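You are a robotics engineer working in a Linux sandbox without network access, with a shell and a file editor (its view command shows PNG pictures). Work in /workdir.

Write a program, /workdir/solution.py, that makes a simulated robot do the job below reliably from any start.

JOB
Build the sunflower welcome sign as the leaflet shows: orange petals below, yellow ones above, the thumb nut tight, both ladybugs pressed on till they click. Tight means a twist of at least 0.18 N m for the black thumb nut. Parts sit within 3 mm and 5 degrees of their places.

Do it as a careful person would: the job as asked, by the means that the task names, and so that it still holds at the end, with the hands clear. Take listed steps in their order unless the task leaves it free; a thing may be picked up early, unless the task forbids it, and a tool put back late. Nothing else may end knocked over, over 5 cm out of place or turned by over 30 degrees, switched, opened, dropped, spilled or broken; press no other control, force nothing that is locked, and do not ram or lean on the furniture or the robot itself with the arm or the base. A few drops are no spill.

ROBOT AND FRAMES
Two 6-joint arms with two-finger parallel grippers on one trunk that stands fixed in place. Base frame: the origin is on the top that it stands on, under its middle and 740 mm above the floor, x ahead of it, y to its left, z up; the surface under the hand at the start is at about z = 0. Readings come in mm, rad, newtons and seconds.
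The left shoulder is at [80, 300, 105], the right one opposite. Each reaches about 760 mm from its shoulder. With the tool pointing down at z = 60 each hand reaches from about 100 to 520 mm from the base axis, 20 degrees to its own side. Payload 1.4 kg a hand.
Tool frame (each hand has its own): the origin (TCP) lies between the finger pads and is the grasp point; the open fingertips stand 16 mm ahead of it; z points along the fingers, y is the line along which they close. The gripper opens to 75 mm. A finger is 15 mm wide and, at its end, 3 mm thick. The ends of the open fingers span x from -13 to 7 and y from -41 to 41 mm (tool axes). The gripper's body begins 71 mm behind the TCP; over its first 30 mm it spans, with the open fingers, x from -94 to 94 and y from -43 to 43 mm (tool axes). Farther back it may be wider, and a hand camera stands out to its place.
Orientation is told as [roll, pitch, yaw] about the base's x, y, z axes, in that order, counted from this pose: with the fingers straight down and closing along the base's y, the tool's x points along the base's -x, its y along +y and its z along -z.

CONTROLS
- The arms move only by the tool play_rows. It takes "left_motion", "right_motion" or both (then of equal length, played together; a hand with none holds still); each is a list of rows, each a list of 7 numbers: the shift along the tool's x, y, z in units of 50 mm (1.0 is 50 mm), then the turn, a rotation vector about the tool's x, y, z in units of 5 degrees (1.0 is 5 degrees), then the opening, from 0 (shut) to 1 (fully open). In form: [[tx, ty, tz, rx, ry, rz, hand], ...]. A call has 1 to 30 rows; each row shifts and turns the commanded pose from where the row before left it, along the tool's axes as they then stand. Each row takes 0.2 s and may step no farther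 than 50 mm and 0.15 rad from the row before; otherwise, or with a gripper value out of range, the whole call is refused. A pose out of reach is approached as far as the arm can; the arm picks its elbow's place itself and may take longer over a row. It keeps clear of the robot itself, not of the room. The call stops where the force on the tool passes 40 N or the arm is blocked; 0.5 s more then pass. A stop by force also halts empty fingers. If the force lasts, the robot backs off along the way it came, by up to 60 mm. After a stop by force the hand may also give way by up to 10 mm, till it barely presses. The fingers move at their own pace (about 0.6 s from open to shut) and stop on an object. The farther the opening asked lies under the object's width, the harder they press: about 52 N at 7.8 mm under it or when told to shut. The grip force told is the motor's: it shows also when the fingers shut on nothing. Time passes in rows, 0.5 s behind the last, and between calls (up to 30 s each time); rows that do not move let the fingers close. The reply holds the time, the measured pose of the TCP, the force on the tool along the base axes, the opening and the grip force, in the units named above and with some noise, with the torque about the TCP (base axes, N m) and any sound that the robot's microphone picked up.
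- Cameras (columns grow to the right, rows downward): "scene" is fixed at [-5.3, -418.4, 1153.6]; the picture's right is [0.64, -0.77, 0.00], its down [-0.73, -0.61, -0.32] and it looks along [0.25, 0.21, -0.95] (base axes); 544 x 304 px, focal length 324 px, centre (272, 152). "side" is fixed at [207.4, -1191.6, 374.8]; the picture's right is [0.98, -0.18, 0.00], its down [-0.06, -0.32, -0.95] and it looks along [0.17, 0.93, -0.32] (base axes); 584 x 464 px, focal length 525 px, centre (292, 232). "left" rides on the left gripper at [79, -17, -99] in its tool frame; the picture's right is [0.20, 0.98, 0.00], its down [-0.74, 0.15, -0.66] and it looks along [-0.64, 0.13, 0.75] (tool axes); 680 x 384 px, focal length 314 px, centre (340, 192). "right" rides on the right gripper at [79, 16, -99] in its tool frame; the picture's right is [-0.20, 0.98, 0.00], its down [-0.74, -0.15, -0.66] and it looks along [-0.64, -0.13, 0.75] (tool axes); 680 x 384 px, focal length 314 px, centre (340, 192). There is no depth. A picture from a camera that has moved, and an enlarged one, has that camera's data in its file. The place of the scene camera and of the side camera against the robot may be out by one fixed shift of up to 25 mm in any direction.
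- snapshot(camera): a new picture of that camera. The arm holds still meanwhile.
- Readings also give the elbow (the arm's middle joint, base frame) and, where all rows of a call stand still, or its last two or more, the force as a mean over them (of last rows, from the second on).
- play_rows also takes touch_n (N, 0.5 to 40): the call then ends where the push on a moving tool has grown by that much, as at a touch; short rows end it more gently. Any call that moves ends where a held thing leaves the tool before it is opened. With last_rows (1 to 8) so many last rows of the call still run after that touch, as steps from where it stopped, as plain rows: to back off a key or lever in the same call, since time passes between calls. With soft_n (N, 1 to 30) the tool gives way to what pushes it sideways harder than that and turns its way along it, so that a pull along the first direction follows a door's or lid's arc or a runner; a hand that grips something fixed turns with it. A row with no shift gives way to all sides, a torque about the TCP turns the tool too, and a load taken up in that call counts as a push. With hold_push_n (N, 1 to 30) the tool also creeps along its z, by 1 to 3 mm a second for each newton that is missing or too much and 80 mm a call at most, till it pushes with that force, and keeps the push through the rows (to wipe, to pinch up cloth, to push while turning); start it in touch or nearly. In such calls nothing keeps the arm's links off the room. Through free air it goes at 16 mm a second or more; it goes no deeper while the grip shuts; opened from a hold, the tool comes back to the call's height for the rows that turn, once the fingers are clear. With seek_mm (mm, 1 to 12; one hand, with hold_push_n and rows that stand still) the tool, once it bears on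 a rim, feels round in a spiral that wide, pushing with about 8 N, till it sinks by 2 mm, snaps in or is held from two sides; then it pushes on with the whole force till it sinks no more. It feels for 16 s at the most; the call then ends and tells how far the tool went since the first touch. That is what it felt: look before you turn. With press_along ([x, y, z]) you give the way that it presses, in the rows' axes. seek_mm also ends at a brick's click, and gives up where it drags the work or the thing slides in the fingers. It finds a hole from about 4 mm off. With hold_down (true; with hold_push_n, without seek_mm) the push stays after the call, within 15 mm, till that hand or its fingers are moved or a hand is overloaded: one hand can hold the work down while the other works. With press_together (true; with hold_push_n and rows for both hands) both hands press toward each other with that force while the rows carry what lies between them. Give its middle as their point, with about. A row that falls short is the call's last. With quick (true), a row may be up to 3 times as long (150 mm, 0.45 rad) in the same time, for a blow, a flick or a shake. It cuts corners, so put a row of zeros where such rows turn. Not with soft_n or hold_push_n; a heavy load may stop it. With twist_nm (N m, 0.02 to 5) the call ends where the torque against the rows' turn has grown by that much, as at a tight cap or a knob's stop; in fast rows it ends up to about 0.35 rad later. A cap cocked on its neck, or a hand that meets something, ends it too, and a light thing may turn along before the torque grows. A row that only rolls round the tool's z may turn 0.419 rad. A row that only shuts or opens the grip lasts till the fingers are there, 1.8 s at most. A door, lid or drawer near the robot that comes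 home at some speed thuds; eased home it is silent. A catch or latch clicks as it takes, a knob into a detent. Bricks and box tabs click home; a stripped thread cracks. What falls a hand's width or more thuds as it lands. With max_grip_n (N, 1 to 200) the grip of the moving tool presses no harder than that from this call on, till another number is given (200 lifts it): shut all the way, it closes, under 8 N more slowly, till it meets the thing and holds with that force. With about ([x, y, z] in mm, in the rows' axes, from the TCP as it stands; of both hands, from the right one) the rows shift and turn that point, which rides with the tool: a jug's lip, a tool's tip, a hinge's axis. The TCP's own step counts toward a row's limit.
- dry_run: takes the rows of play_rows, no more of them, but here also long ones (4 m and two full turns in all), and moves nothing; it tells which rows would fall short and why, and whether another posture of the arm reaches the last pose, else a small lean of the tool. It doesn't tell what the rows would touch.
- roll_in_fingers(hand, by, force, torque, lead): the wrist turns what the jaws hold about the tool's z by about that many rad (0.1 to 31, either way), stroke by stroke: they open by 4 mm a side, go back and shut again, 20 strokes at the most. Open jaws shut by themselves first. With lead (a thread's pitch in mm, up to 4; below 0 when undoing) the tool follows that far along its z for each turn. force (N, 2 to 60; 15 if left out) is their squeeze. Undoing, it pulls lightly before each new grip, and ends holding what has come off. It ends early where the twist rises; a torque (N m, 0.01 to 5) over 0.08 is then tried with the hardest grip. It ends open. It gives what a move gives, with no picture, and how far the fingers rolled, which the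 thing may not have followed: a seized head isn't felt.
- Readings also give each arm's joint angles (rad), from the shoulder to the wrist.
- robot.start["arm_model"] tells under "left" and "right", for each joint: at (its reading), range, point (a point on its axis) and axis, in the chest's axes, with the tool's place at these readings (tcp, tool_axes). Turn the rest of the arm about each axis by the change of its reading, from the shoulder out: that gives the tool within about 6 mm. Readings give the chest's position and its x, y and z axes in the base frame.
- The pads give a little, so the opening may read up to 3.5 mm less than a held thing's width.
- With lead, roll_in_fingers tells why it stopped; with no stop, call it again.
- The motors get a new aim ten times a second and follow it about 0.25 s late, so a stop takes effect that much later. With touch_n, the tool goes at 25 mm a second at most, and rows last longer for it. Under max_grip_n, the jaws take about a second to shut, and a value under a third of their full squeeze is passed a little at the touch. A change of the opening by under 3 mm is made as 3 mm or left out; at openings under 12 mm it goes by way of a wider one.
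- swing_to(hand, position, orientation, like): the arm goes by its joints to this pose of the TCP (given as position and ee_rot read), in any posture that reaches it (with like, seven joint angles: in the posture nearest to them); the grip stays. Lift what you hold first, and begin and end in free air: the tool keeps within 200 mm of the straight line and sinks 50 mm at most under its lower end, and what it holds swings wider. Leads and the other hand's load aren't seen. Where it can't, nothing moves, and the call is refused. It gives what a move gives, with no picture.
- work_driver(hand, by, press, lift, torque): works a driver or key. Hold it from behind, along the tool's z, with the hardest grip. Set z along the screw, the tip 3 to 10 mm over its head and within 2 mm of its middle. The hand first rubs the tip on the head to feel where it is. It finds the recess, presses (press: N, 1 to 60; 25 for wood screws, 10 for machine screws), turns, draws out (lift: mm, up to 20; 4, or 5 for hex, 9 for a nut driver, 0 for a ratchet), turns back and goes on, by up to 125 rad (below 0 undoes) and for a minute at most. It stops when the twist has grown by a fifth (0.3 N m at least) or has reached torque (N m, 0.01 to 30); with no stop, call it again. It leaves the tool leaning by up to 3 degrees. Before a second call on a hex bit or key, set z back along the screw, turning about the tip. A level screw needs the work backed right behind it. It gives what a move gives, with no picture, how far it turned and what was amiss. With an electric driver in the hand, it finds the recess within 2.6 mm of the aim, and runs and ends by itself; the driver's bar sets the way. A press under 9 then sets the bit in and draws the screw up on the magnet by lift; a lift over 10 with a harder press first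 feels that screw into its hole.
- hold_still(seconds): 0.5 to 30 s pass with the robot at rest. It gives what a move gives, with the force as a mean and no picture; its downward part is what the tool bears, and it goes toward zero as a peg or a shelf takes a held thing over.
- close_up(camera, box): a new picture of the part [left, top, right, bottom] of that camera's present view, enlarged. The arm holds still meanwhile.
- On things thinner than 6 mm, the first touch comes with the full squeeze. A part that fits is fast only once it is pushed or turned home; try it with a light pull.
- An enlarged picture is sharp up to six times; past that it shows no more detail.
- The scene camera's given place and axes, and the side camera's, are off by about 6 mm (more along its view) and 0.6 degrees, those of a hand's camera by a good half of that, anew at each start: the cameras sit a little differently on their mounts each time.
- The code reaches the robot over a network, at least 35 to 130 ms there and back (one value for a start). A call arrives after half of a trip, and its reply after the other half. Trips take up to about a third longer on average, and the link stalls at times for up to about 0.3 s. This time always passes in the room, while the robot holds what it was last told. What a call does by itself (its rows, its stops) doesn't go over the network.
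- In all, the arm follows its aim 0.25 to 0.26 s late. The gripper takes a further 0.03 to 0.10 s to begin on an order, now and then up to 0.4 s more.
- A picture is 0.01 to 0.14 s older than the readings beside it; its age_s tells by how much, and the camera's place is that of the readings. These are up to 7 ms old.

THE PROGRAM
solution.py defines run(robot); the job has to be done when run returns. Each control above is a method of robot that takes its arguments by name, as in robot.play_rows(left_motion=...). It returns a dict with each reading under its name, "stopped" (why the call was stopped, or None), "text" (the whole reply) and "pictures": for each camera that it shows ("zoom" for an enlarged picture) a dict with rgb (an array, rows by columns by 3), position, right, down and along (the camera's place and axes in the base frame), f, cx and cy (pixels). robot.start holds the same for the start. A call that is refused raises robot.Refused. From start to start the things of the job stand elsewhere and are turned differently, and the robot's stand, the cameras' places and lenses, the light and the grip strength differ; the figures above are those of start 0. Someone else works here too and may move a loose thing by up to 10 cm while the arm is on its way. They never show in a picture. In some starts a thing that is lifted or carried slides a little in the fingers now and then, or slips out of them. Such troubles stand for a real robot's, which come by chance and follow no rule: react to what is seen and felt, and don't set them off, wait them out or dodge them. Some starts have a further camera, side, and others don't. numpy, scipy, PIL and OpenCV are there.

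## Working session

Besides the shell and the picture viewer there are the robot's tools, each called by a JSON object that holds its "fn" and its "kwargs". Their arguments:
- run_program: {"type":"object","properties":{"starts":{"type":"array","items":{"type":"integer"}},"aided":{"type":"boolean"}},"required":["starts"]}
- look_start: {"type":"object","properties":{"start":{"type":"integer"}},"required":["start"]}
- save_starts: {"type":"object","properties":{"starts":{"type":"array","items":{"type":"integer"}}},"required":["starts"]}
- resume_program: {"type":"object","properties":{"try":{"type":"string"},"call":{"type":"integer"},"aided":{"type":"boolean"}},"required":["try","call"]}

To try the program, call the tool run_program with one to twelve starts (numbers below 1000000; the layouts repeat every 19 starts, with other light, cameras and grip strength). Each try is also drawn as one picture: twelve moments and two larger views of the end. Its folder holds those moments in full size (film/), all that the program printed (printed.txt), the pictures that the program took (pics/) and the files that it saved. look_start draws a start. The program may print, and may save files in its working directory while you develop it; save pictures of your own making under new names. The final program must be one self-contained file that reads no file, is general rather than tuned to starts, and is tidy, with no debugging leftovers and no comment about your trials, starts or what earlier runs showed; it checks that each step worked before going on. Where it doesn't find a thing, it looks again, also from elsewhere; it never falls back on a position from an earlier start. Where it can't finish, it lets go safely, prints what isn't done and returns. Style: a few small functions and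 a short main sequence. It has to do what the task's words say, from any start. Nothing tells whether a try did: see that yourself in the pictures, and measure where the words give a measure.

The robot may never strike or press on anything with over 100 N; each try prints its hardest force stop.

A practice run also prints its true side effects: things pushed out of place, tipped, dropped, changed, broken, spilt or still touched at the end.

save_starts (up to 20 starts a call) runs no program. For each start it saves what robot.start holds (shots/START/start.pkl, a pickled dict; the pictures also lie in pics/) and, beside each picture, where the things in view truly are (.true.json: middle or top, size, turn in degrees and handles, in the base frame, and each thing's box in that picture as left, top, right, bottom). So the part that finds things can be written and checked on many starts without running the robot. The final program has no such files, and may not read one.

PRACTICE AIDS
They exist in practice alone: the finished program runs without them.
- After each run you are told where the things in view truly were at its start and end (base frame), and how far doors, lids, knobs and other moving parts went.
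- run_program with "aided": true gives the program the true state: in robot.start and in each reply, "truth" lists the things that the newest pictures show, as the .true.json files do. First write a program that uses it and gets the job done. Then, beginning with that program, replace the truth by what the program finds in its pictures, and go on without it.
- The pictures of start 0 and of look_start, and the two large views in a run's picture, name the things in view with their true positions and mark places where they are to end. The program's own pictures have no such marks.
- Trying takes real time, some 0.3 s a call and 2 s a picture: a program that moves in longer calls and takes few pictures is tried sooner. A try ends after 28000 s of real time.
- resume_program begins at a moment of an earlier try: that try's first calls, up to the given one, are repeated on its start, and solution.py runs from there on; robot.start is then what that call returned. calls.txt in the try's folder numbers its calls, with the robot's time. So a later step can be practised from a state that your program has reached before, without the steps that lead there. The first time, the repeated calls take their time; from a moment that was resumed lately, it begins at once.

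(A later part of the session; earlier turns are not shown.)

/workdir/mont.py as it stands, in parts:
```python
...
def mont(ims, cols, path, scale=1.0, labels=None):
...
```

```bash
cd /workdir; cat src/e_job.py; cat src/f_do.py
```

```text
# ---------------------------------------------------------------- choosing a way

# The leaflet's steps: the parts, what carries them, and their places on that.
STEPS = [(ORANGE, BOARD, FLOWER @ SIXTHS @ pose(69.85, 0, 16)),
         (STAR, BOARD, [POST @ pose(z=27)]),
         (YELLOW, STAR, SIXTHS @ pose(65.1, 0, 5.9)),
         (DISC, BOARD, [FLOWER @ pose(z=44)]),
         (NUT, BOARD, [FLOWER @ pose(z=72.5)]),
         (LEAF, BOARD, [at @ pose(0.2, 0, 16) for at in TALL_PEGS]),
         (BUG, BOARD, [pose(*at[:2, 3], 27.5) for at in TALL_PEGS])]
Take = namedtuple('Take', 'cost arm part grip opening')     # with opening 0 it is a tug
TIP = DOWN @ pose(-1.5, 0, -15.6)   # the tool, its fingertips at the origin
SPARE = 11                          # how much wider than a part the fingers open
NUT_OPENING = 58                    # how wide they open to go back round the nut
CHEAP = 3.5                         # no detour over the table costs less
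TUG = 90                            # how far a part out of reach is drawn nearer at a time,
HOVER = 22                          # and how high the fingertips stand before that


class Place(namedtuple('Place', 'carrier offset')):
    """A part's pose on something that carries it."""

    @property
    def T(self):
        return self.carrier.T @ self.offset


def open_places(bench, kind, carried_by, offsets):
    """The places of a step that are still empty, in all the turns that the part allows."""
    carrier = next(thing for thing in bench.sign() if thing.kind is carried_by)
    taken = [part.T for part in bench.seated(kind)]
    turns = symmetries(kind)[::6 if len(kind.turns) == 1 else 1]
    return [Place(carrier, offset @ turn) for offset in offsets for turn in turns
            if all(apart(carrier.T @ offset, T)[0] > 20 for T in taken)]


def grasp(kind, heading, tilt, along=0, up=0, lean=0):
    """The tool's pose, in a part's frame, with its fingertips at the sides of the part."""
    _, x, z = kind.grip
    middle = pose(x + along, 0, z + up + 4.5 * np.abs(np.sin(tilt)), rz=heading)
    return middle @ pose(x=4 * np.sin(tilt), rx=lean) @ pose(ry=-tilt) @ TIP


def grasps(kind):
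    """The grasps that hold a part squarely."""
    headings = [0, pi] if kind in BLADES else np.arange(12) * pi / 6
    return grasp(kind, *grid(headings, [-0.4, -0.28, -0.15, 0, 0.2, 0.4, 0.55, 0.68]))


def rough_grasps(kind, opening, dice):
    """Many grasps that are good enough to fetch a part from far or from an awkward place, and their flaws."""
    heading, tilt, along, up, lean = dice.uniform((-1, -0.45, -1, 0, -1), (1, 0.8, 1, 1, 1), (4000, 5)).T
    if kind in BLADES:
        askew, along = heading * (opening - kind.grip[0] - 6) / 30, along * 18
        heading = askew + pi * (np.arange(len(heading)) % 2)
    else:
        askew, along, heading = 0, along * 2, heading * pi
    lean = lean * 5 / opening
    flaw = 3 * np.abs(askew) + np.abs(along) / 10 + up + 6 * np.abs(lean)
    return grasp(kind, heading, tilt, along, 5 * up, lean), flaw


def rate(bench, arm, tools, opening, rise=None):
    """What it costs to bring the tool to each pose, along its axis or from so high above;
    inf where that cannot be done. After setbacks the costs are jumbled, so that other ways get tried."""
    cost = np.full(tools.shape[:-2], np.inf)
    fine = arm.radius(tools @ pose(z=-186)) < 610
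    ends = [pose(z=4) @ tools[fine], tools[fine] @ BACK if rise is None else pose(z=rise) @ tools[fine]]
    q, ok = arm.solve(np.array(ends))
    ok &= q[..., 2] > arm.limits[0, 2] + (0.28 if rise else 0)
    for refused in arm.refused:
        ok &= np.abs(q[0] - refused)[:, :5].max(1) > 0.1
    fine[fine] = ok = ok.all(0) & (np.abs(q[0] - q[1]).max(1) < 0.8)
    if fine.any():
        q, tools = q[:, ok], tools[fine]
        room = arm.room(np.linspace(*q, 3), opening, bench.things(), load=False).min(0)
        margin = np.minimum(q - arm.limits[0], arm.limits[1] - q).min((0, 2))
        radius = arm.radius(tools @ pose(z=-100))
        cost[fine] = np.where(room < 2.5, np.inf, 8 * (1 + tools[:, 2, 2]) + 0.3 * (5.5 - room).clip(0)
                              + 5 * (0.3 - margin).clip(0) + 8 * (0.85 - q[0, :, 2]).clip(0)
                              + (200 - radius).clip(0) / 20 + radius / 1000)
    return cost + bench.dice.uniform(0, max(bench.setbacks - 1, 0), cost.shape)


def seat_costs(bench, arm, kind, places, grips):
    """What it costs to seat a part in each of the places, held in each of the grips."""
    goals = np.array([place.T for place in places])
    return 2 * rate(bench, arm, goals[:, None] @ grips, kind.grip[0] + 6, kind.entry + 16)


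def table_costs(bench, arm, kind, spots):
    """What it costs to take or leave a part at each of the spots, in each of its grasps."""
    return rate(bench, arm, spots[:, None] @ grasps(kind), kind.grip[0] + SPARE)


def free_of(things, kind, poses):
    """How far a part at each of the poses would stay from the things, up to 20 mm."""
    return clearance(carry(poses, footprint(kind) + [0, 0, 4]), things, 20).min(-1)


def free_spots(bench, kind):
    """Many free poses for a part on the table."""
    x, y, turn = bench.dice.uniform((100, -700, -pi), (560, 400, pi), (4000, 3)).T
    poses = pose(x, y, rz=turn)
    poses = poses[bench.on_table(poses[:, :3, 3])]
    return poses[free_of(bench.things(), kind, poses) > 14]


def some_of(spots):
    """Those of the spots that lie between the arms, and a few of the others."""
    central = np.argsort(np.abs(spots[:, 1, 3]))[:70]
    return spots[np.union1d(central, np.arange(len(spots))[:50])]


def onward(tables, rest):
    """What it costs to bring a part on from each spot, from its table costs and the arms' rest."""
    return 2 + np.min([(tables[arm] + rest[arm]).min(1) for arm in tables], 0)


def prospects(bench, kind, places, detours):
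    """For each arm and each grasp, the rest of the cost of seating a part so held."""
    rest = {arm: seat_costs(bench, arm, kind, places, grasps(kind)).min(0) for arm in bench.arms}
    if detours:
        spots = some_of(free_spots(bench, kind))
        tables = {arm: table_costs(bench, arm, kind, spots) for arm in bench.arms}
        for _ in range(detours):
            further = onward(tables, rest)[:, None]
            rest = {arm: np.minimum(rest[arm], (tables[arm] + further).min(0, initial=np.inf)) for arm in rest}
    return rest


def best_take(bench, parts, grips, opening, rest):
    takes = [(rate(bench, arm, part.T @ grips, opening) + rest[arm], arm, part) for arm in bench.arms for part in parts]
    costs, arm, part = min(takes, key=lambda take: take[0].min())
    return Take(costs.min(), arm, part, grips[costs.argmin()], opening)


def pull(tool, share=1):
    """The motion of a tug, or of a share of it: over the table, back along the fingers."""
    return pose(*np.multiply.outer(-tool[:2, 2], share) * TUG / norm(tool[:2, 2]))


def best_tug(bench, arm, part):
    """The best way to lay the shut fingers flat on a part, so as to draw it nearer to the arm."""
    low, high = (25 - 0.8 * part.kind.solids[0].radius, -0.7, 0.4, 1.3), (28, 0.7, 1.05, 1.85)
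    out, heading, tilt, roll = bench.dice.uniform(low, high, (3000, 4)).T
    tips = pose(*part.T[:2, 3], rz=arm.bearing(part.T) + heading) @ pose(out, 0, HOVER, ry=-tilt)
    tools = tips @ pose(rz=roll * (-1) ** np.arange(len(roll))) @ TIP @ pose(x=5)
    costs = rate(bench, arm, tools, 0) + (28 - out) / 8
    others, takes = [thing for thing in bench.things() if thing is not part], []
    for k in np.argsort(costs)[:min(80, np.isfinite(costs).sum())]:
        way = pull(tools[k], np.linspace(0, 1, 7))
        q, ok = arm.solve(pose(z=5 - HOVER) @ way @ tools[k])
        if ok.all() and arm.room(q, 0, others).min() > 0:
            cost = costs[k] + (10 - free_of(others, part.kind, way[1:] @ part.T).min()).clip(0)
            takes.append(Take(cost, arm, part, inv(part.T) @ tools[k], 0))
    return min(takes, key=lambda take: take.cost, default=Take(np.inf, arm, part, None, 0))


def choose_take(bench, kind, places):
    """The best way to pick up a part of the kind, a stray one first; None if there is none."""
    parts, width = bench.strays or [part for part in bench.loose if part.kind is kind], kind.grip[0]
    if not parts:
        return None
    for detours, enough in ((0, CHEAP), (2, np.inf)):
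        take = best_take(bench, parts, grasps(kind), width + SPARE, prospects(bench, kind, places, detours))
        if take.cost < enough:
            return take
    for opening in (width + SPARE, min(width + 29, 74)):
        grips, flaw = rough_grasps(kind, opening, bench.dice)
        take = best_take(bench, parts, grips, opening, dict.fromkeys(bench.arms, flaw))
        if take.cost < np.inf and (bench.strays or bench.setbacks % 3 < 2):
            return take
    take = min((best_tug(bench, arm, part) for arm in bench.arms for part in parts), key=lambda take: take.cost)
    return take if take.cost < np.inf else None


def choose_place(bench, arm, places):
    """Where the held part is to go: one of the places, or a spot on the table from which it gets there."""
    kind, grip = arm.held.kind, inv(arm.grip)
    costs = seat_costs(bench, arm, kind, places, grip[None])[:, 0] if places else np.zeros(0)
    if arm.held.support < 0.55:
        costs += np.inf
    if costs.min(initial=np.inf) < CHEAP - 1:
        return places[costs.argmin()]
    spots = free_spots(bench, kind)
    for drop in (0, 8, 16):
        fit_for = rate(bench, arm, pose(z=drop) @ spots @ grip, arm.width + SPARE) < np.inf
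        if fit_for.any():
            spots = some_of(spots[fit_for])
            detour = rate(bench, arm, pose(z=drop) @ spots @ grip, arm.width + SPARE)
            if places:
                tables = {other: table_costs(bench, other, kind, spots) for other in bench.arms}
                detour += np.minimum(onward(tables, prospects(bench, kind, places, 1)), 20 + arm.radius(spots) / 50)
            places = places + [Place(TABLE, pose(z=drop) @ spot) for spot in spots]
            costs = np.r_[costs, detour]
            break
    if costs.min(initial=np.inf) == np.inf:
        raise Setback(f'there is no place for the {kind.name}')
    return places[costs.argmin()]
# ---------------------------------------------------------------- handling the parts

def reach(bench, arm, before, tool):
    """Brings the tool to the pose before, if it can go on from there to the other."""
    if apart(before, arm.tool(arm.q))[0] > 100:
        arm.error = pose()
    (first, second), ok = arm.solve(np.array([before, tool]), margin=0.04)
    if not ok.all():
        raise Setback('the pose is out of reach')
    if not bench.go(arm, first, second):
        arm.refused.append(second)
        raise Setback('the robot is in its own way')


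def approach(bench, take):
    """Brings the hand before the part; gives the part as it is seen from there."""
    arm, kind, before = take.arm, take.part.kind, take.part.T
    tool = before @ take.grip
    arm.set_opening(take.opening)
    reach(bench, arm, tool @ BACK, pose(z=4) @ tool)
    arm.settle(tool @ BACK)
    bench.look(arm)
    if take.opening and take.part in bench.loose:       # only a tug may go by an earlier picture
        bench.loose.remove(take.part)
    for part in bench.strays or bench.loose:
        shift, turn = apart(before, part.T @ symmetries(kind))
        if part.kind is kind and part.support > 0.5 and shift.min() < 15 and turn.min() < 0.2:
            part.T = part.T @ symmetries(kind)[turn.argmin()]
            return part
    bench.lost = take.part if bench.strays else None
    raise Setback(f'the {kind.name} is not where it was')


def pick(bench, take):
    """Takes a part and lifts it."""
    arm, part = take.arm, approach(bench, take)
    tool = part.T @ take.grip
    above = pose(z=4) @ tool @ pose(z=-11)
    if arm.room(arm.straight(pose(z=4) @ tool, 10), take.opening, bench.things()).min() < 0:
        raise Setback(f'something lies in the way to the {part.kind.name}')
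    arm.settle(above, within=2.5)
    if apart(above, arm.tool(arm.q))[0] > (take.opening - part.kind.grip[0]) / 3:
        arm.refused.append(arm.solve(tool)[0])
        raise Setback(f'the hand does not get right above the {part.kind.name}')
    arm.glide(pose(z=2) @ tool)
    arm.settle(tool, within=3)
    arm.grip = inv(arm.tool(arm.q)) @ part.T
    arm.grip[1, 3] = inv(take.grip)[1, 3]
    (bench.strays or bench.loose).remove(part)
    arm.set_opening(0, max_grip_n=200)
    if not 0.65 * part.kind.grip[0] < arm.width < take.opening - 5:
        bench.lost = part
        raise Setback(f'the fingers did not get the {part.kind.name}')
    arm.held, part.clicked = part, False
    arm.lift()


def tug(bench, take):
    """Draws a part over the table towards the arm, with the shut fingers laid on it."""
    arm, part = take.arm, approach(bench, take)
    tool = part.T @ take.grip
    arm.settle(tool, within=3)
    arm.glide(pose(z=3 - HOVER) @ tool)
    arm.play(arm.straight(pose(z=-5 - HOVER) @ pull(tool) @ tool, 5) - arm.sag)
    part.T, bench.strays = pull(tool) @ part.T, []
    arm.glide(pose(z=10) @ pull(tool) @ tool)
    arm.set_opening(75)
    arm.settle(pull(tool) @ tool @ BACK)
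    bench.look(arm)


def let_go(arm):
    """Opens the fingers a little and draws them off."""
    arm.held = None
    arm.set_opening(arm.width + 9)
    arm.glide(arm.tool(arm.q) @ BACK, 8, FADE[-3:])


def look_at_load(bench, arm):
    """Measures the part in the fingers, also if it has turned or slid there; tells whether it shows."""
    part, grip = arm.held, arm.grip
    view = bench.look(arm)
    if part.support < 0.7:
        tool = arm.tool(arm.q)
        slide, pitch, turn = grid([-10, 0, 10], [0] if part.kind in (NUT, BUG) else [-0.25, 0, 0.25],
                                  np.linspace(-0.7, 0.7, 5) if part.kind in BLADES else [0])
        trials = [part.T, *(tool @ pose(ry=pitch) @ grip @ pose(x=slide, rz=turn))]
        guess = best_fit([view], part.kind, trials, bench.things(), 2 * np.array(HELD), (16, 8, 4, 2))
        part.support = guess.support
        arm.grip = inv(tool) @ guess.T if guess.support > 0.55 else grip
        part.T = tool @ arm.grip
    return part.support > 0.55


def put_down(bench, arm, goal):
    """Lays the held part on the table."""
    part = arm.held
    reach(bench, arm, goal @ inv(arm.grip) @ BACK, pose(z=4) @ goal @ inv(arm.grip))
    arm.settle(goal @ inv(arm.grip) @ BACK)
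    look_at_load(bench, arm)
    if free_of(bench.things(), part.kind, goal) < 4:
        raise Setback('something lies where the part was to go')
    arm.glide(pose(z=-1) @ goal @ inv(arm.grip))
    part.T = pose(z=-goal[2, 3]) @ goal
    bench.loose.append(part)
    let_go(arm)


def line_up(bench, arm, place):
    """Brings the held part right above its pegs."""
    part, entry = arm.held, arm.held.kind.entry
    for attempt, height in enumerate([entry + 15] + [entry + 4] * 3):
        arm.settle(place.T @ pose(z=height) @ inv(arm.grip))
        if not look_at_load(bench, arm):
            raise Setback(f'the {part.kind.name} does not show in the fingers')
        if bench.board.support < 0.5:
            bench.board_lost = True
            raise Setback('the board does not show')
        x, y, _, rx, ry, _ = twist(inv(place.T) @ part.T)
        if attempt and np.hypot(x, y) < 1.2 and np.hypot(rx, ry) < 0.02:
            return
    if apart(place.T @ pose(z=height), part.T)[0] > 4:
        arm.refused.append(arm.solve(place.T @ inv(arm.grip))[0])
        raise Setback(f'the {part.kind.name} does not get right above its place')


def sink(arm, goal):
    """Lowers the held part till it meets something; gives its height over the goal."""
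    level = height = (inv(goal) @ arm.held.T)[2, 3]
    while level > -2 and height < level + 3.5:
        level = max(level - 9, -2)
        arm.glide(goal @ pose(z=level) @ inv(arm.grip), 2.5, FADE[-4:])
        height = (inv(goal) @ arm.held.T)[2, 3]
    return height


def lower(arm, goal):
    """Lowers the held part over its pegs, and presses a ladybug on. Where it meets the pegs' tips,
    it is lifted and tried a little aside, along a spiral. Tells whether it is home."""
    part, height = arm.held, None
    for k in range(10):
        aim = goal @ pose(*0.8 * np.sqrt(k) * np.array([np.cos(2.4 * k), np.sin(2.4 * k)]), rz=0.015 * np.sin(1.7 * k))
        if k:
            arm.settle(aim @ pose(z=height + 3) @ inv(arm.grip))
        height = sink(arm, aim)
        if part.kind is BUG and not part.clicked:
            arm.press(18)
        if part.clicked if part.kind is BUG else height < 3.5:
            return True
    return False


def misfit(part, place):
    """About how far the rim of a part lies from where it should."""
    step = twist(inv(place.T) @ part.T)
    return norm(step[:3]) + part.kind.solids[0].radius * norm(step[3:5] if len(part.kind.turns) == 1 else step[3:])


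def admit(bench, places):
    """Counts the stray part to the sign if it sits in one of the places; tells whether it does."""
    for part in bench.strays:
        place = min(places, key=partial(misfit, part))
        if part.support > 0.55 and misfit(part, place) < 5.5 and (part.clicked or part.kind is not BUG):
            part.T, bench.strays = place.T, []
            bench.placed.append(part)
            place.carrier.riders.append(part)
            return True
    return False


def seat(bench, arm, place):
    """Puts the held part over its pegs, and checks that it sits there."""
    part = arm.held
    reach(bench, arm, place.T @ pose(z=part.kind.entry + 18) @ inv(arm.grip), place.T @ inv(arm.grip))
    for _ in range(2):
        line_up(bench, arm, place)
        if lower(arm, place.T):
            break
        bench.unsettle(2, 0.01)
    else:
        raise Setback(f'the {part.kind.name} does not go down')
    part.T, bench.strays, bench.lost = place.T, [part], part
    let_go(arm)
    bench.look(arm)
    if not admit(bench, [place]):
        raise Setback(f'the {part.kind.name} may not sit right')
    bench.lost = None


def add_part(bench, step, count):
    """Makes the next move towards so many parts of a step on the sign; tells whether they are there."""
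    kind, places = step[0], open_places(bench, *step)
    holder = next((arm for arm in bench.arms if arm.held), None)
    if holder:
        look_at_load(bench, holder)
        place = choose_place(bench, holder, places)
        if place.carrier is TABLE:
            put_down(bench, holder, place.T)
        else:
            seat(bench, holder, place)
    elif not admit(bench, places):
        take = choose_take(bench, kind, places)
        if take:
            (pick if take.opening else tug)(bench, take)
        else:
            bench.search(kind)
    return len(bench.seated(kind)) >= count


def stroke(bench, arm, span):
    """Postures in which the open hand turns clockwise round the nut, by the span or as far as it can."""
    axis = bench.board.T @ FLOWER @ pose(z=69)
    turns = arm.bearing(axis) + np.linspace(span, -span, 31) / 2
    q, ok = arm.solve(pose(*axis[:3, 3], rz=turns) @ TIP, margin=0.1)
    ok &= arm.room(q, NUT_OPENING, bench.things()) > 1
    runs = np.split(np.arange(len(ok)), np.flatnonzero(np.diff(ok)) + 1)
    return q[max(runs, key=lambda run: ok[run].sum())] if ok.any() else q[:0]


def turn_nut(bench, span, squeeze, torque):
    """Gives the nut one stroke; tells whether it is down on the disc and took the torque (N m)."""
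    arm = max(bench.arms, key=lambda arm: len(stroke(bench, arm, span)))
    arm.set_opening(NUT_OPENING)
    for height in (4, 0):
        path = stroke(bench, arm, span)
        if len(path) < 8:
            raise Setback('there is no room to turn the nut')
        start = arm.tool(path[0])
        if height:
            reach(bench, arm, pose(z=15) @ start, start)
        arm.settle(pose(z=height) @ start)
        if height:
            bench.look(arm)
    arm.set_opening(0, max_grip_n=squeeze)
    if abs(arm.width - NUT.grip[0]) > 5:
        raise Setback('the fingers did not get the nut')
    stopped = arm.drive(path, twist_nm=torque)
    if not stopped:
        arm.anchor()
    arm.set_opening(NUT_OPENING)
    return stopped and bench.seated(NUT)[0].T[2, 3] < 70.5


def recover(bench):
    """Frees the hands from the work, and finds again whatever is in doubt."""
    for arm in bench.arms:
        if arm.held and (arm.width < 10 or arm.held.clicked and arm.held.kind is BUG):
            bench.lost, arm.held = arm.held, None
        if not arm.held and not arm.opening:
            arm.set_opening(max(arm.width + 9, 15))
        if bench.setbacks and arm.room(arm.q, arm.width, bench.things()) < 8:
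            arm.lift(30)
    if bench.board_lost:
        bench.take_bearings()
    if bench.lost:
        bench.hunt(bench.lost)
        bench.lost = None


def persist(bench, task, patience=24):
    """Works at a task till it tells that it is done, or the patience ends; tells which."""
    bench.setbacks = 0
    for _ in range(patience):
        try:
            recover(bench)
            if task(bench):
                return True
        except (Setback, bench.robot.Refused) as setback:
            print('Trying again:', setback)
            bench.setbacks += 1
    return False
```

```bash
cd /workdir; cat show.py lg.sh ds.py ld.py; ls runs | tail -5; ls runs/029*/ | head -30
```

```text
import sys,cv2,numpy as np; from mont import mont
ims=[];L=[]
run=sys.argv[1]; cols=int(sys.argv[2]); sc=float(sys.argv[3])
for a in sys.argv[4:]:
    s,n=a.split('/'); ims.append(cv2.imread(f'runs/{run}_start{s}/f{int(n):03d}.jpg')); L.append(a)
mont(ims,cols,'tmp/m.png',sc,L)
#!/bin/bash
grep -v -e '^   fit' -e checkpoint -e '^chest' -e 'joints allow a turn.*\]$' $1/log.txt | uniq | sed -E 's/time: [0-9.]+ \| right_position.*(elbow: [^|]*\|)//; s/the commanded pose is now the measured one//; s/chest axes: \[\[[^|]*\]\]//; s/chest position: [^|]*\|//; s/ +/ /g' | cut -c1-${2:-200}
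from ld import *
import glob, json, cv2
def pictures(run):
    """(call number, side, picture) of all hand pictures"""
    calls=[l.split() for l in open(run+'/calls.txt')]
    snaps=[int(c[0]) for c in calls if c[3]=='snapshot']
    pics=[f for f in glob.glob(run+'/pics/*.json') if f.endswith(('right.json','left.json','scene.json','side.json')) and '/000_' not in f]
    pics.sort(key=lambda f:int(os.path.basename(f).split('_')[0]))
    assert len(pics)==len(snaps),(len(pics),len(snaps))
    for c,f in zip(snaps,pics):
        if f.endswith(('right.json','left.json')): yield c,int(f.endswith('left.json')),f
def load(f):
    p=json.load(open(f)); p['rgb']=cv2.imread(f[:-4]+'png')[...,::-1].copy(); return p
def cks(run): return sorted(int(s.split('ck')[-1][:-4]) for s in glob.glob(run+'/ck*.pkl'))
class Fake:
    def __init__(s,p,side): s.p,s.side=p,side
    def snapshot(s,camera): return {'pictures':{camera:s.p}}
def lasts(g,run):
    """bench at each checkpoint, with the arm and the picture taken right before it"""
    P={c:(a,f) for c,a,f in pictures(run)}
    for c in cks(run):
        if c in P:
            b=ck(g,f'{run}/ck{c}.pkl'); arm=b.arms[P[c][0]]
            if arm.held: continue
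            arm.robot=Fake(load(P[c][1]),arm.side)
            yield c,b,arm
def firsts(g,run):
    """bench at each checkpoint, with the arm set for the first hand picture after it"""
    P=list(pictures(run)); C=cks(run)
    for c,nxt in zip(C,C[1:]+[10**6]):
        k=[p for p in P if c<p[0]<=nxt]
        if not k: continue
        b=ck(g,f'{run}/ck{c}.pkl')
        if any(a.held for a in b.arms): continue
        p=load(k[0][2]); arm=b.arms[k[0][1]]; arm.robot=Fake(p,arm.side); arm.width=56
        arm.q=arm.solve(g['nominal_camera'](p)@np.linalg.inv(arm.mount))[0]
        yield c,b,arm
import runpy, types, os, pickle, numpy as np
def world(sol):
    cwd=os.getcwd(); os.chdir('/workdir/tmp')
    g={}; exec(compile(open(os.path.join(cwd,sol)).read(),sol,'exec'),g); os.chdir(cwd)
    import builtins; g['print']=builtins.print
    return g
class R: start={}
def ck(g,path): return g['restore'](R(),path)
029_start2
029_start3
029_start4
029_start5
029_start8
runs/029_start0/:
calls.txt
ck111.pkl
ck121.pkl
ck131.pkl
ck144.pkl
ck154.pkl
ck185.pkl
ck196.pkl
ck2.pkl
ck211.pkl
ck227.pkl
ck250.pkl
ck261.pkl
ck273.pkl
ck283.pkl
ck293.pkl
ck303.pkl
ck313.pkl
ck323.pkl
ck333.pkl
ck343.pkl
ck353.pkl
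ck363.pkl
ck373.pkl
ck51.pkl
ck62.pkl
ck77.pkl
ck90.pkl
ck99.pkl
```

```bash
cd /workdir; cat mont.py; python show.py 029 3 0.9 10/36 10/37 10/38 10/39 0/32 0/33 0/34 0/37 5/61 5/62 5/63 8/60; grep -n -A3 -e "fit3[5-9]" runs/029_start10/log.txt | cut -c1-220 | head -40
```

```text
import cv2, numpy as np, pickle, sys
def mont(ims, cols, path, scale=1.0, labels=None):
    h=max(i.shape[0] for i in ims); w=max(i.shape[1] for i in ims)
    rows=(len(ims)+cols-1)//cols
    M=np.zeros((rows*h,cols*w,3),np.uint8)
    for k,i in enumerate(ims):
        i=i.copy()
        if i.ndim==2: i=np.dstack([i]*3)
        if labels: cv2.putText(i,str(labels[k]),(4,16),0,0.55,(255,0,255),2)
        M[(k//cols)*h:(k//cols)*h+i.shape[0],(k%cols)*w:(k%cols)*w+i.shape[1]]=i
    if scale!=1: M=cv2.resize(M,None,fx=scale,fy=scale,interpolation=cv2.INTER_AREA if scale<1 else cv2.INTER_CUBIC)
    cv2.imwrite(path,M)
74:   fit35 [-0.4 -0.2  0.2 -0.  -0.1  0. ] [ 0.1  0.1 -0.  -0.   0.  -0. ] bo0.91/646 le0.54/243 le0.84/299 la0.88/56
75-    sits 2.2 [-1.5  0.1  0.2 -0.6 -0.2  0.6] 0.84 298
76-== checkpoint 174
77-ladybug right cost 0.9 [ 336. -562.   -0.    0.   -0.] r 381 grip [   0.    0.    2.    0. -150.] open 34 t 427.1
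78:   fit36 [ 0.8 -0.3 -0.6 -0.1 -0.1 -0.1] [ 0.1 -0.3 -0.   0.   0.  -0.1] bo0.98/498 le0.64/336 la0.81/155
79-    width 21.5 grip [   0.    0.    3.    0. -150.]
80-== checkpoint 184
81:   fit37 [ 0.5 -0.1 -0.4 -0.  -0.1 -0. ] [ 0.  -0.1 -0.   0.   0.  -0. ] bo0.99/493 le0.59/299 la0.73/143
82-  seat [ 251. -431.   27.    0. -151.] grip [  -1.   -1.    4.    0. -150.] 0.73 t 458.9
83:   fit38 [-0.3 -0.1 -0.8  0.1 -0.1  0. ] [ 0.1 -0.  -0.  -0.   0.   0.1] bo0.91/939 le0.98/350 le0.97/236 la0.86/141 or0.39/142
84:   fit39 [-0.5 -0.1 -0.6  0.1 -0.1 -0. ] [ 0.2 -0.1 -0.  -0.   0.  -0. ] bo0.96/938 le0.94/399 le0.99/239 la0.86/143 or0.42/139
85-    lined [-0.3 -1.  10.3  0.1 -0.1  0.2] 0.86 [-2. -3. 11. -7. -1. -3.]
86-       light 2.6 [ 3.4 -1.6  6.  -0.1 -0.1 -0.3] [-0.3, 0.4, 2.0] False
87-          f8 [ 2.4 -2.7  5.2 -0.4  0.1 -0.1] [0.6, 0.7, 7.4] False
```

View /workdir/tmp/m.png

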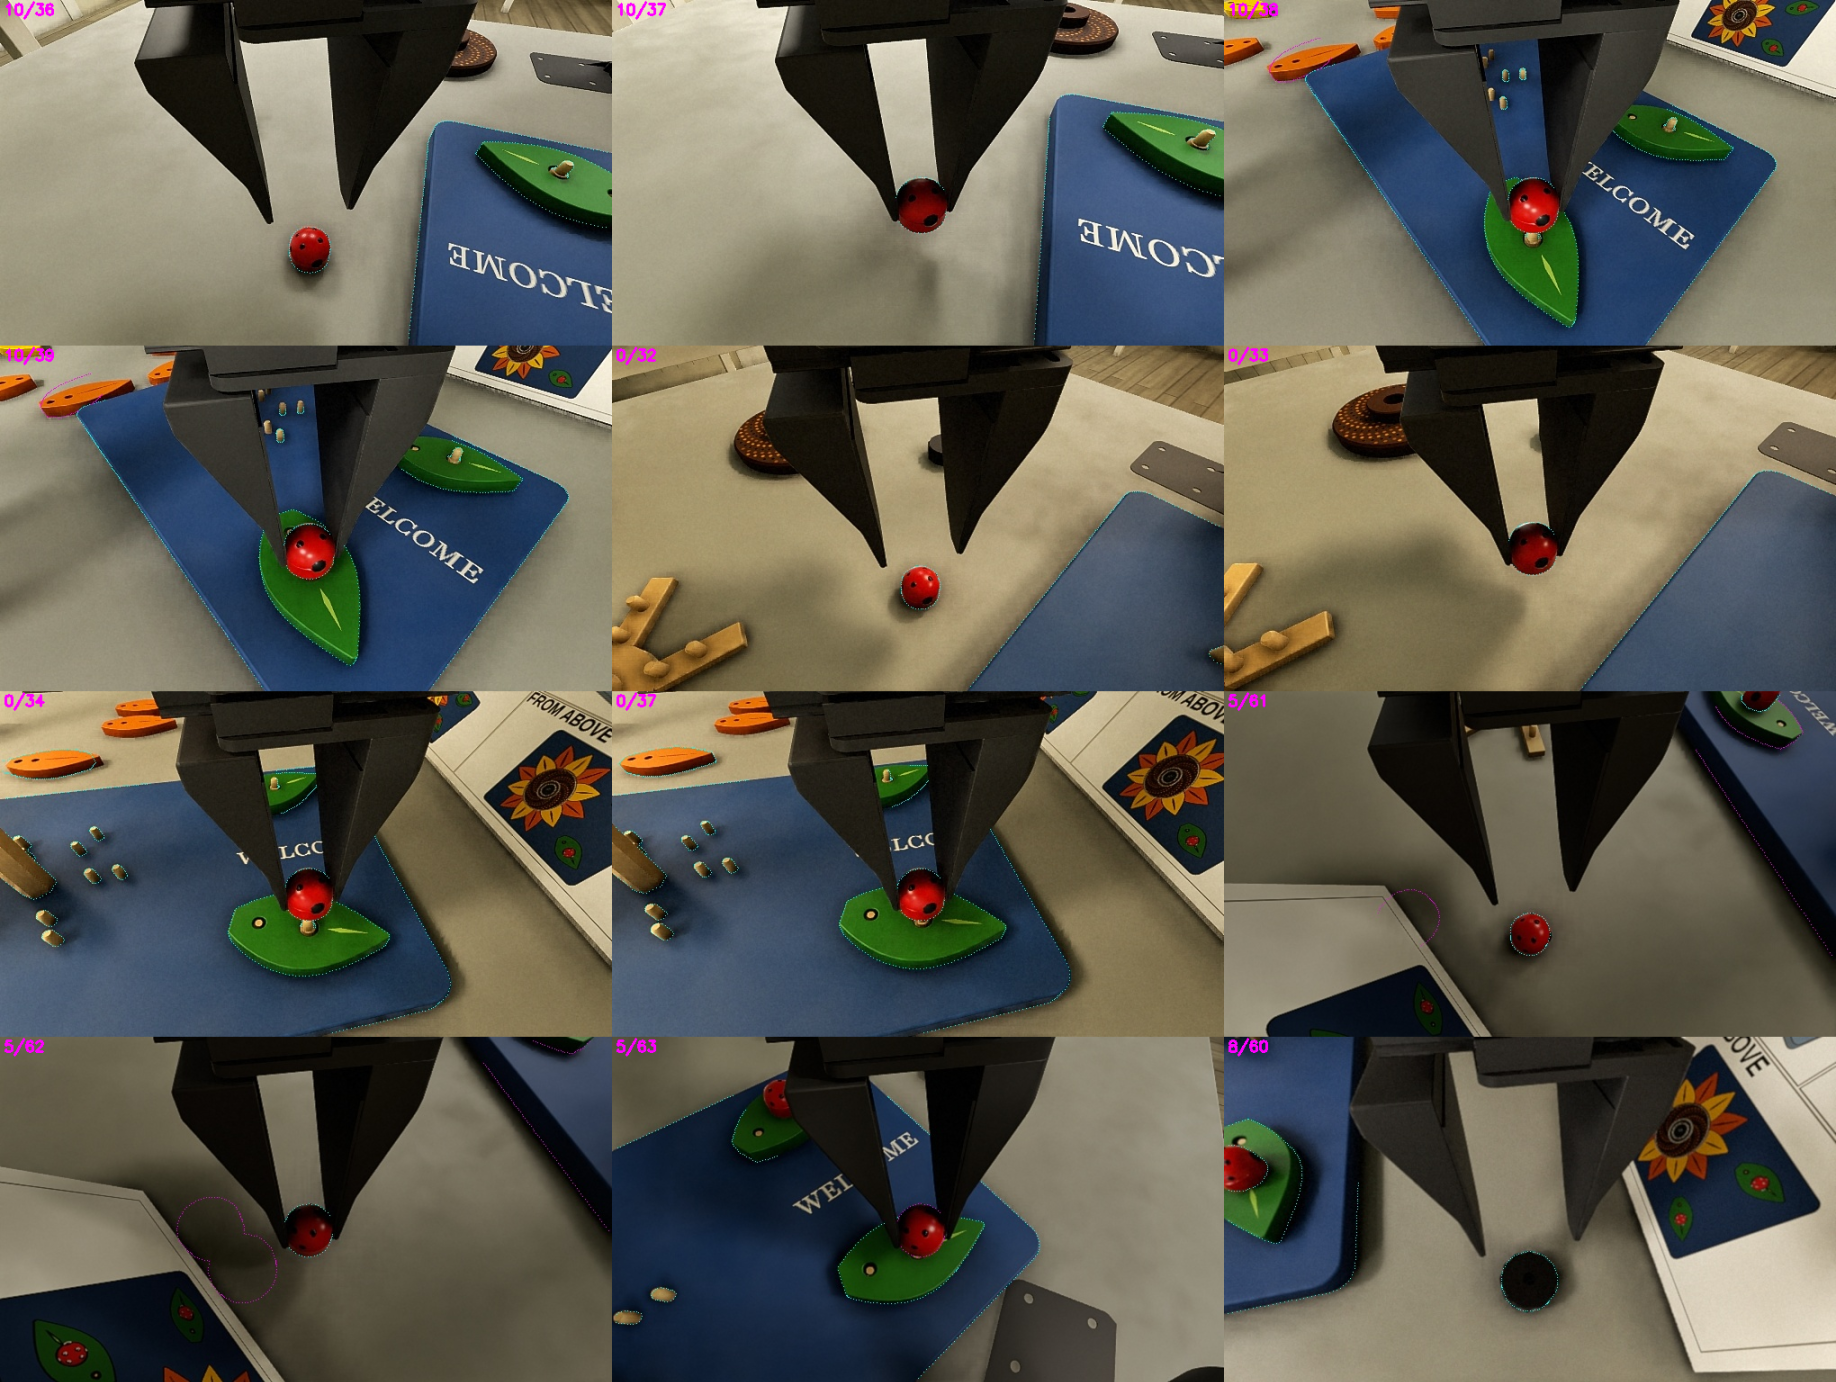

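```bash
cd /workdir; cat > zoom.py <<'E'
import sys,cv2,numpy as np; from mont import mont
ims=[];L=[]
run=sys.argv[1]; cols=int(sys.argv[2]); sc=float(sys.argv[3])
for a in sys.argv[4:]:
    s,n=a.split('/'); im=cv2.imread(f'runs/{run}_start{s}/f{int(n):03d}.jpg')[170:310,275:415]
    im=(255*(im/255.)**0.6).astype(np.uint8)
    ims.append(cv2.resize(im,None,fx=sc,fy=sc,interpolation=cv2.INTER_CUBIC)); L.append(a)
mont(ims,cols,'tmp/m.png',1,L)
E
python zoom.py 029 4 3 10/37 10/39 0/33 0/37 5/62 5/63 8/61 8/62 8/63 8/64 8/65 8/66; sed -n '/thumb nut/,$p' runs/029_start8/log.txt | cut -c1-200 | head -24
```

```text
thumb nut right cost 2.4 [ 525. -519.   -0.    0.    0.] r 513 grip [-0. -1.  4. 16. 90.] open 43 t 803.8
   fit60 [-0.1 -0.6  0.1 -0.  -0.   0.1] [ 0.  -0.3  0.   0.  -0.   0. ] bo0.71/267 le0.64/260 la0.80/112 th0.61/203
    width 30.0 grip [-0. -0.  5. 16. 90.]
== checkpoint 326
   fit61 [ 0.1 -0.2  0.5  0.   0.   0. ] [-0.1 -0.1  0.   0.  -0.   0. ] bo0.58/271 le0.45/218 la0.62/63 th0.65/203
  seat [ 300. -270.   72.    0.   32.] grip [-0. -0.  5. 17. 89.] 0.65 t 832.5
   fit62 [-0.3  0.6 -0.2 -0.   0.1  0. ] [-0.1  0.3 -0.  -0.   0.  -0.1] bo0.93/1030 th0.59/196 ye0.95/192 ye0.91/142
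   fit63 [ 0.2  0.7  0.  -0.1  0.1  0.1] [-0.2  0.1 -0.  -0.   0.   0.1] bo0.93/1014 th0.68/192 ye0.99/193 ye0.90/140
   fit64 [-0.2  0.3 -0.   0.   0.   0. ] [ 0.   0.2 -0.  -0.  -0.   0. ] bo0.91/1025 th0.67/192 ye0.98/197 ye0.94/148
   fit65 [ 0.2  0.4  0.1 -0.   0.1  0.1] [-0.1  0.1 -0.  -0.  -0.   0.1] bo0.94/1011 th0.68/192 ye0.96/195 ye0.92/145
    lined [ 1.1  0.2 10.4  0.2  0.  -0.1] 0.68 [ 8.  7. -3.  3. -2.  6.]
      sink [-0.  -1.3  2.3 -0.5  0.2  0.1] [0.4, 1.0, 2.5] 865.2
    down True [-0.  -1.3  2.3 -0.5  0.2  0.1] [0.4, 1.0, 2.5]
   fit66 [ 0.2  0.1 -0.1 -0.1  0.  -0. ] [ 0.1  0.  -0.  -0.  -0.  -0. ] bo0.89/972 th0.11/192 or0.99/128 or0.89/153 ye1.00/184 ye0.67/115
    sits 1.6 [-0.3  1.3  0.1 -0.7 -0.5  0. ] 0.11 192
Trying again: the thumb nut may not sit right
== checkpoint 342
   fit67 [ 0.5  0.1  0.3 -0.3  0.  -0.3] [-0.   0.1 -0.  -0.   0.  -0.3] bo0.89/1290 le0.81/151 le0.69/97 la0.93/80 la0.93/64 se0.72/215 or0.86/95
   fit68 [ 0.5 -0.3  0.4  0.1 -0.2  0. ] [0.3 0.2 0.  0.  0.  0.1] bo0.88/1117 le0.71/167 le0.80/197 la0.90/47 la0.94/90
   fit69 [ 0.2  1.5 -0.  -0.1  0.1 -0. ] [-0.2 -0.2 -0.   0.  -0.   0.1] bo0.88/1022 le0.83/52 le0.68/73 la0.92/29 la0.94/54 or0.91/178
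  HUNT70 thumb nut [ 300. -269.   73.    1.   32.] -> [ 314. -275.   31.   86. -114.] 0.75 269 891.7
    sits 69.3 [ -1.1  13.4 -41.8 -84.3 -15.5  -7.3] 0.75 192
  SEARCH thumb nut 891.7
   fit71 [-1.2  0.4  0.2 -0.   0.  -0.4] bo0.89/572 le0.80/170 le0.63/166 la0.71/60 la0.85/59
```

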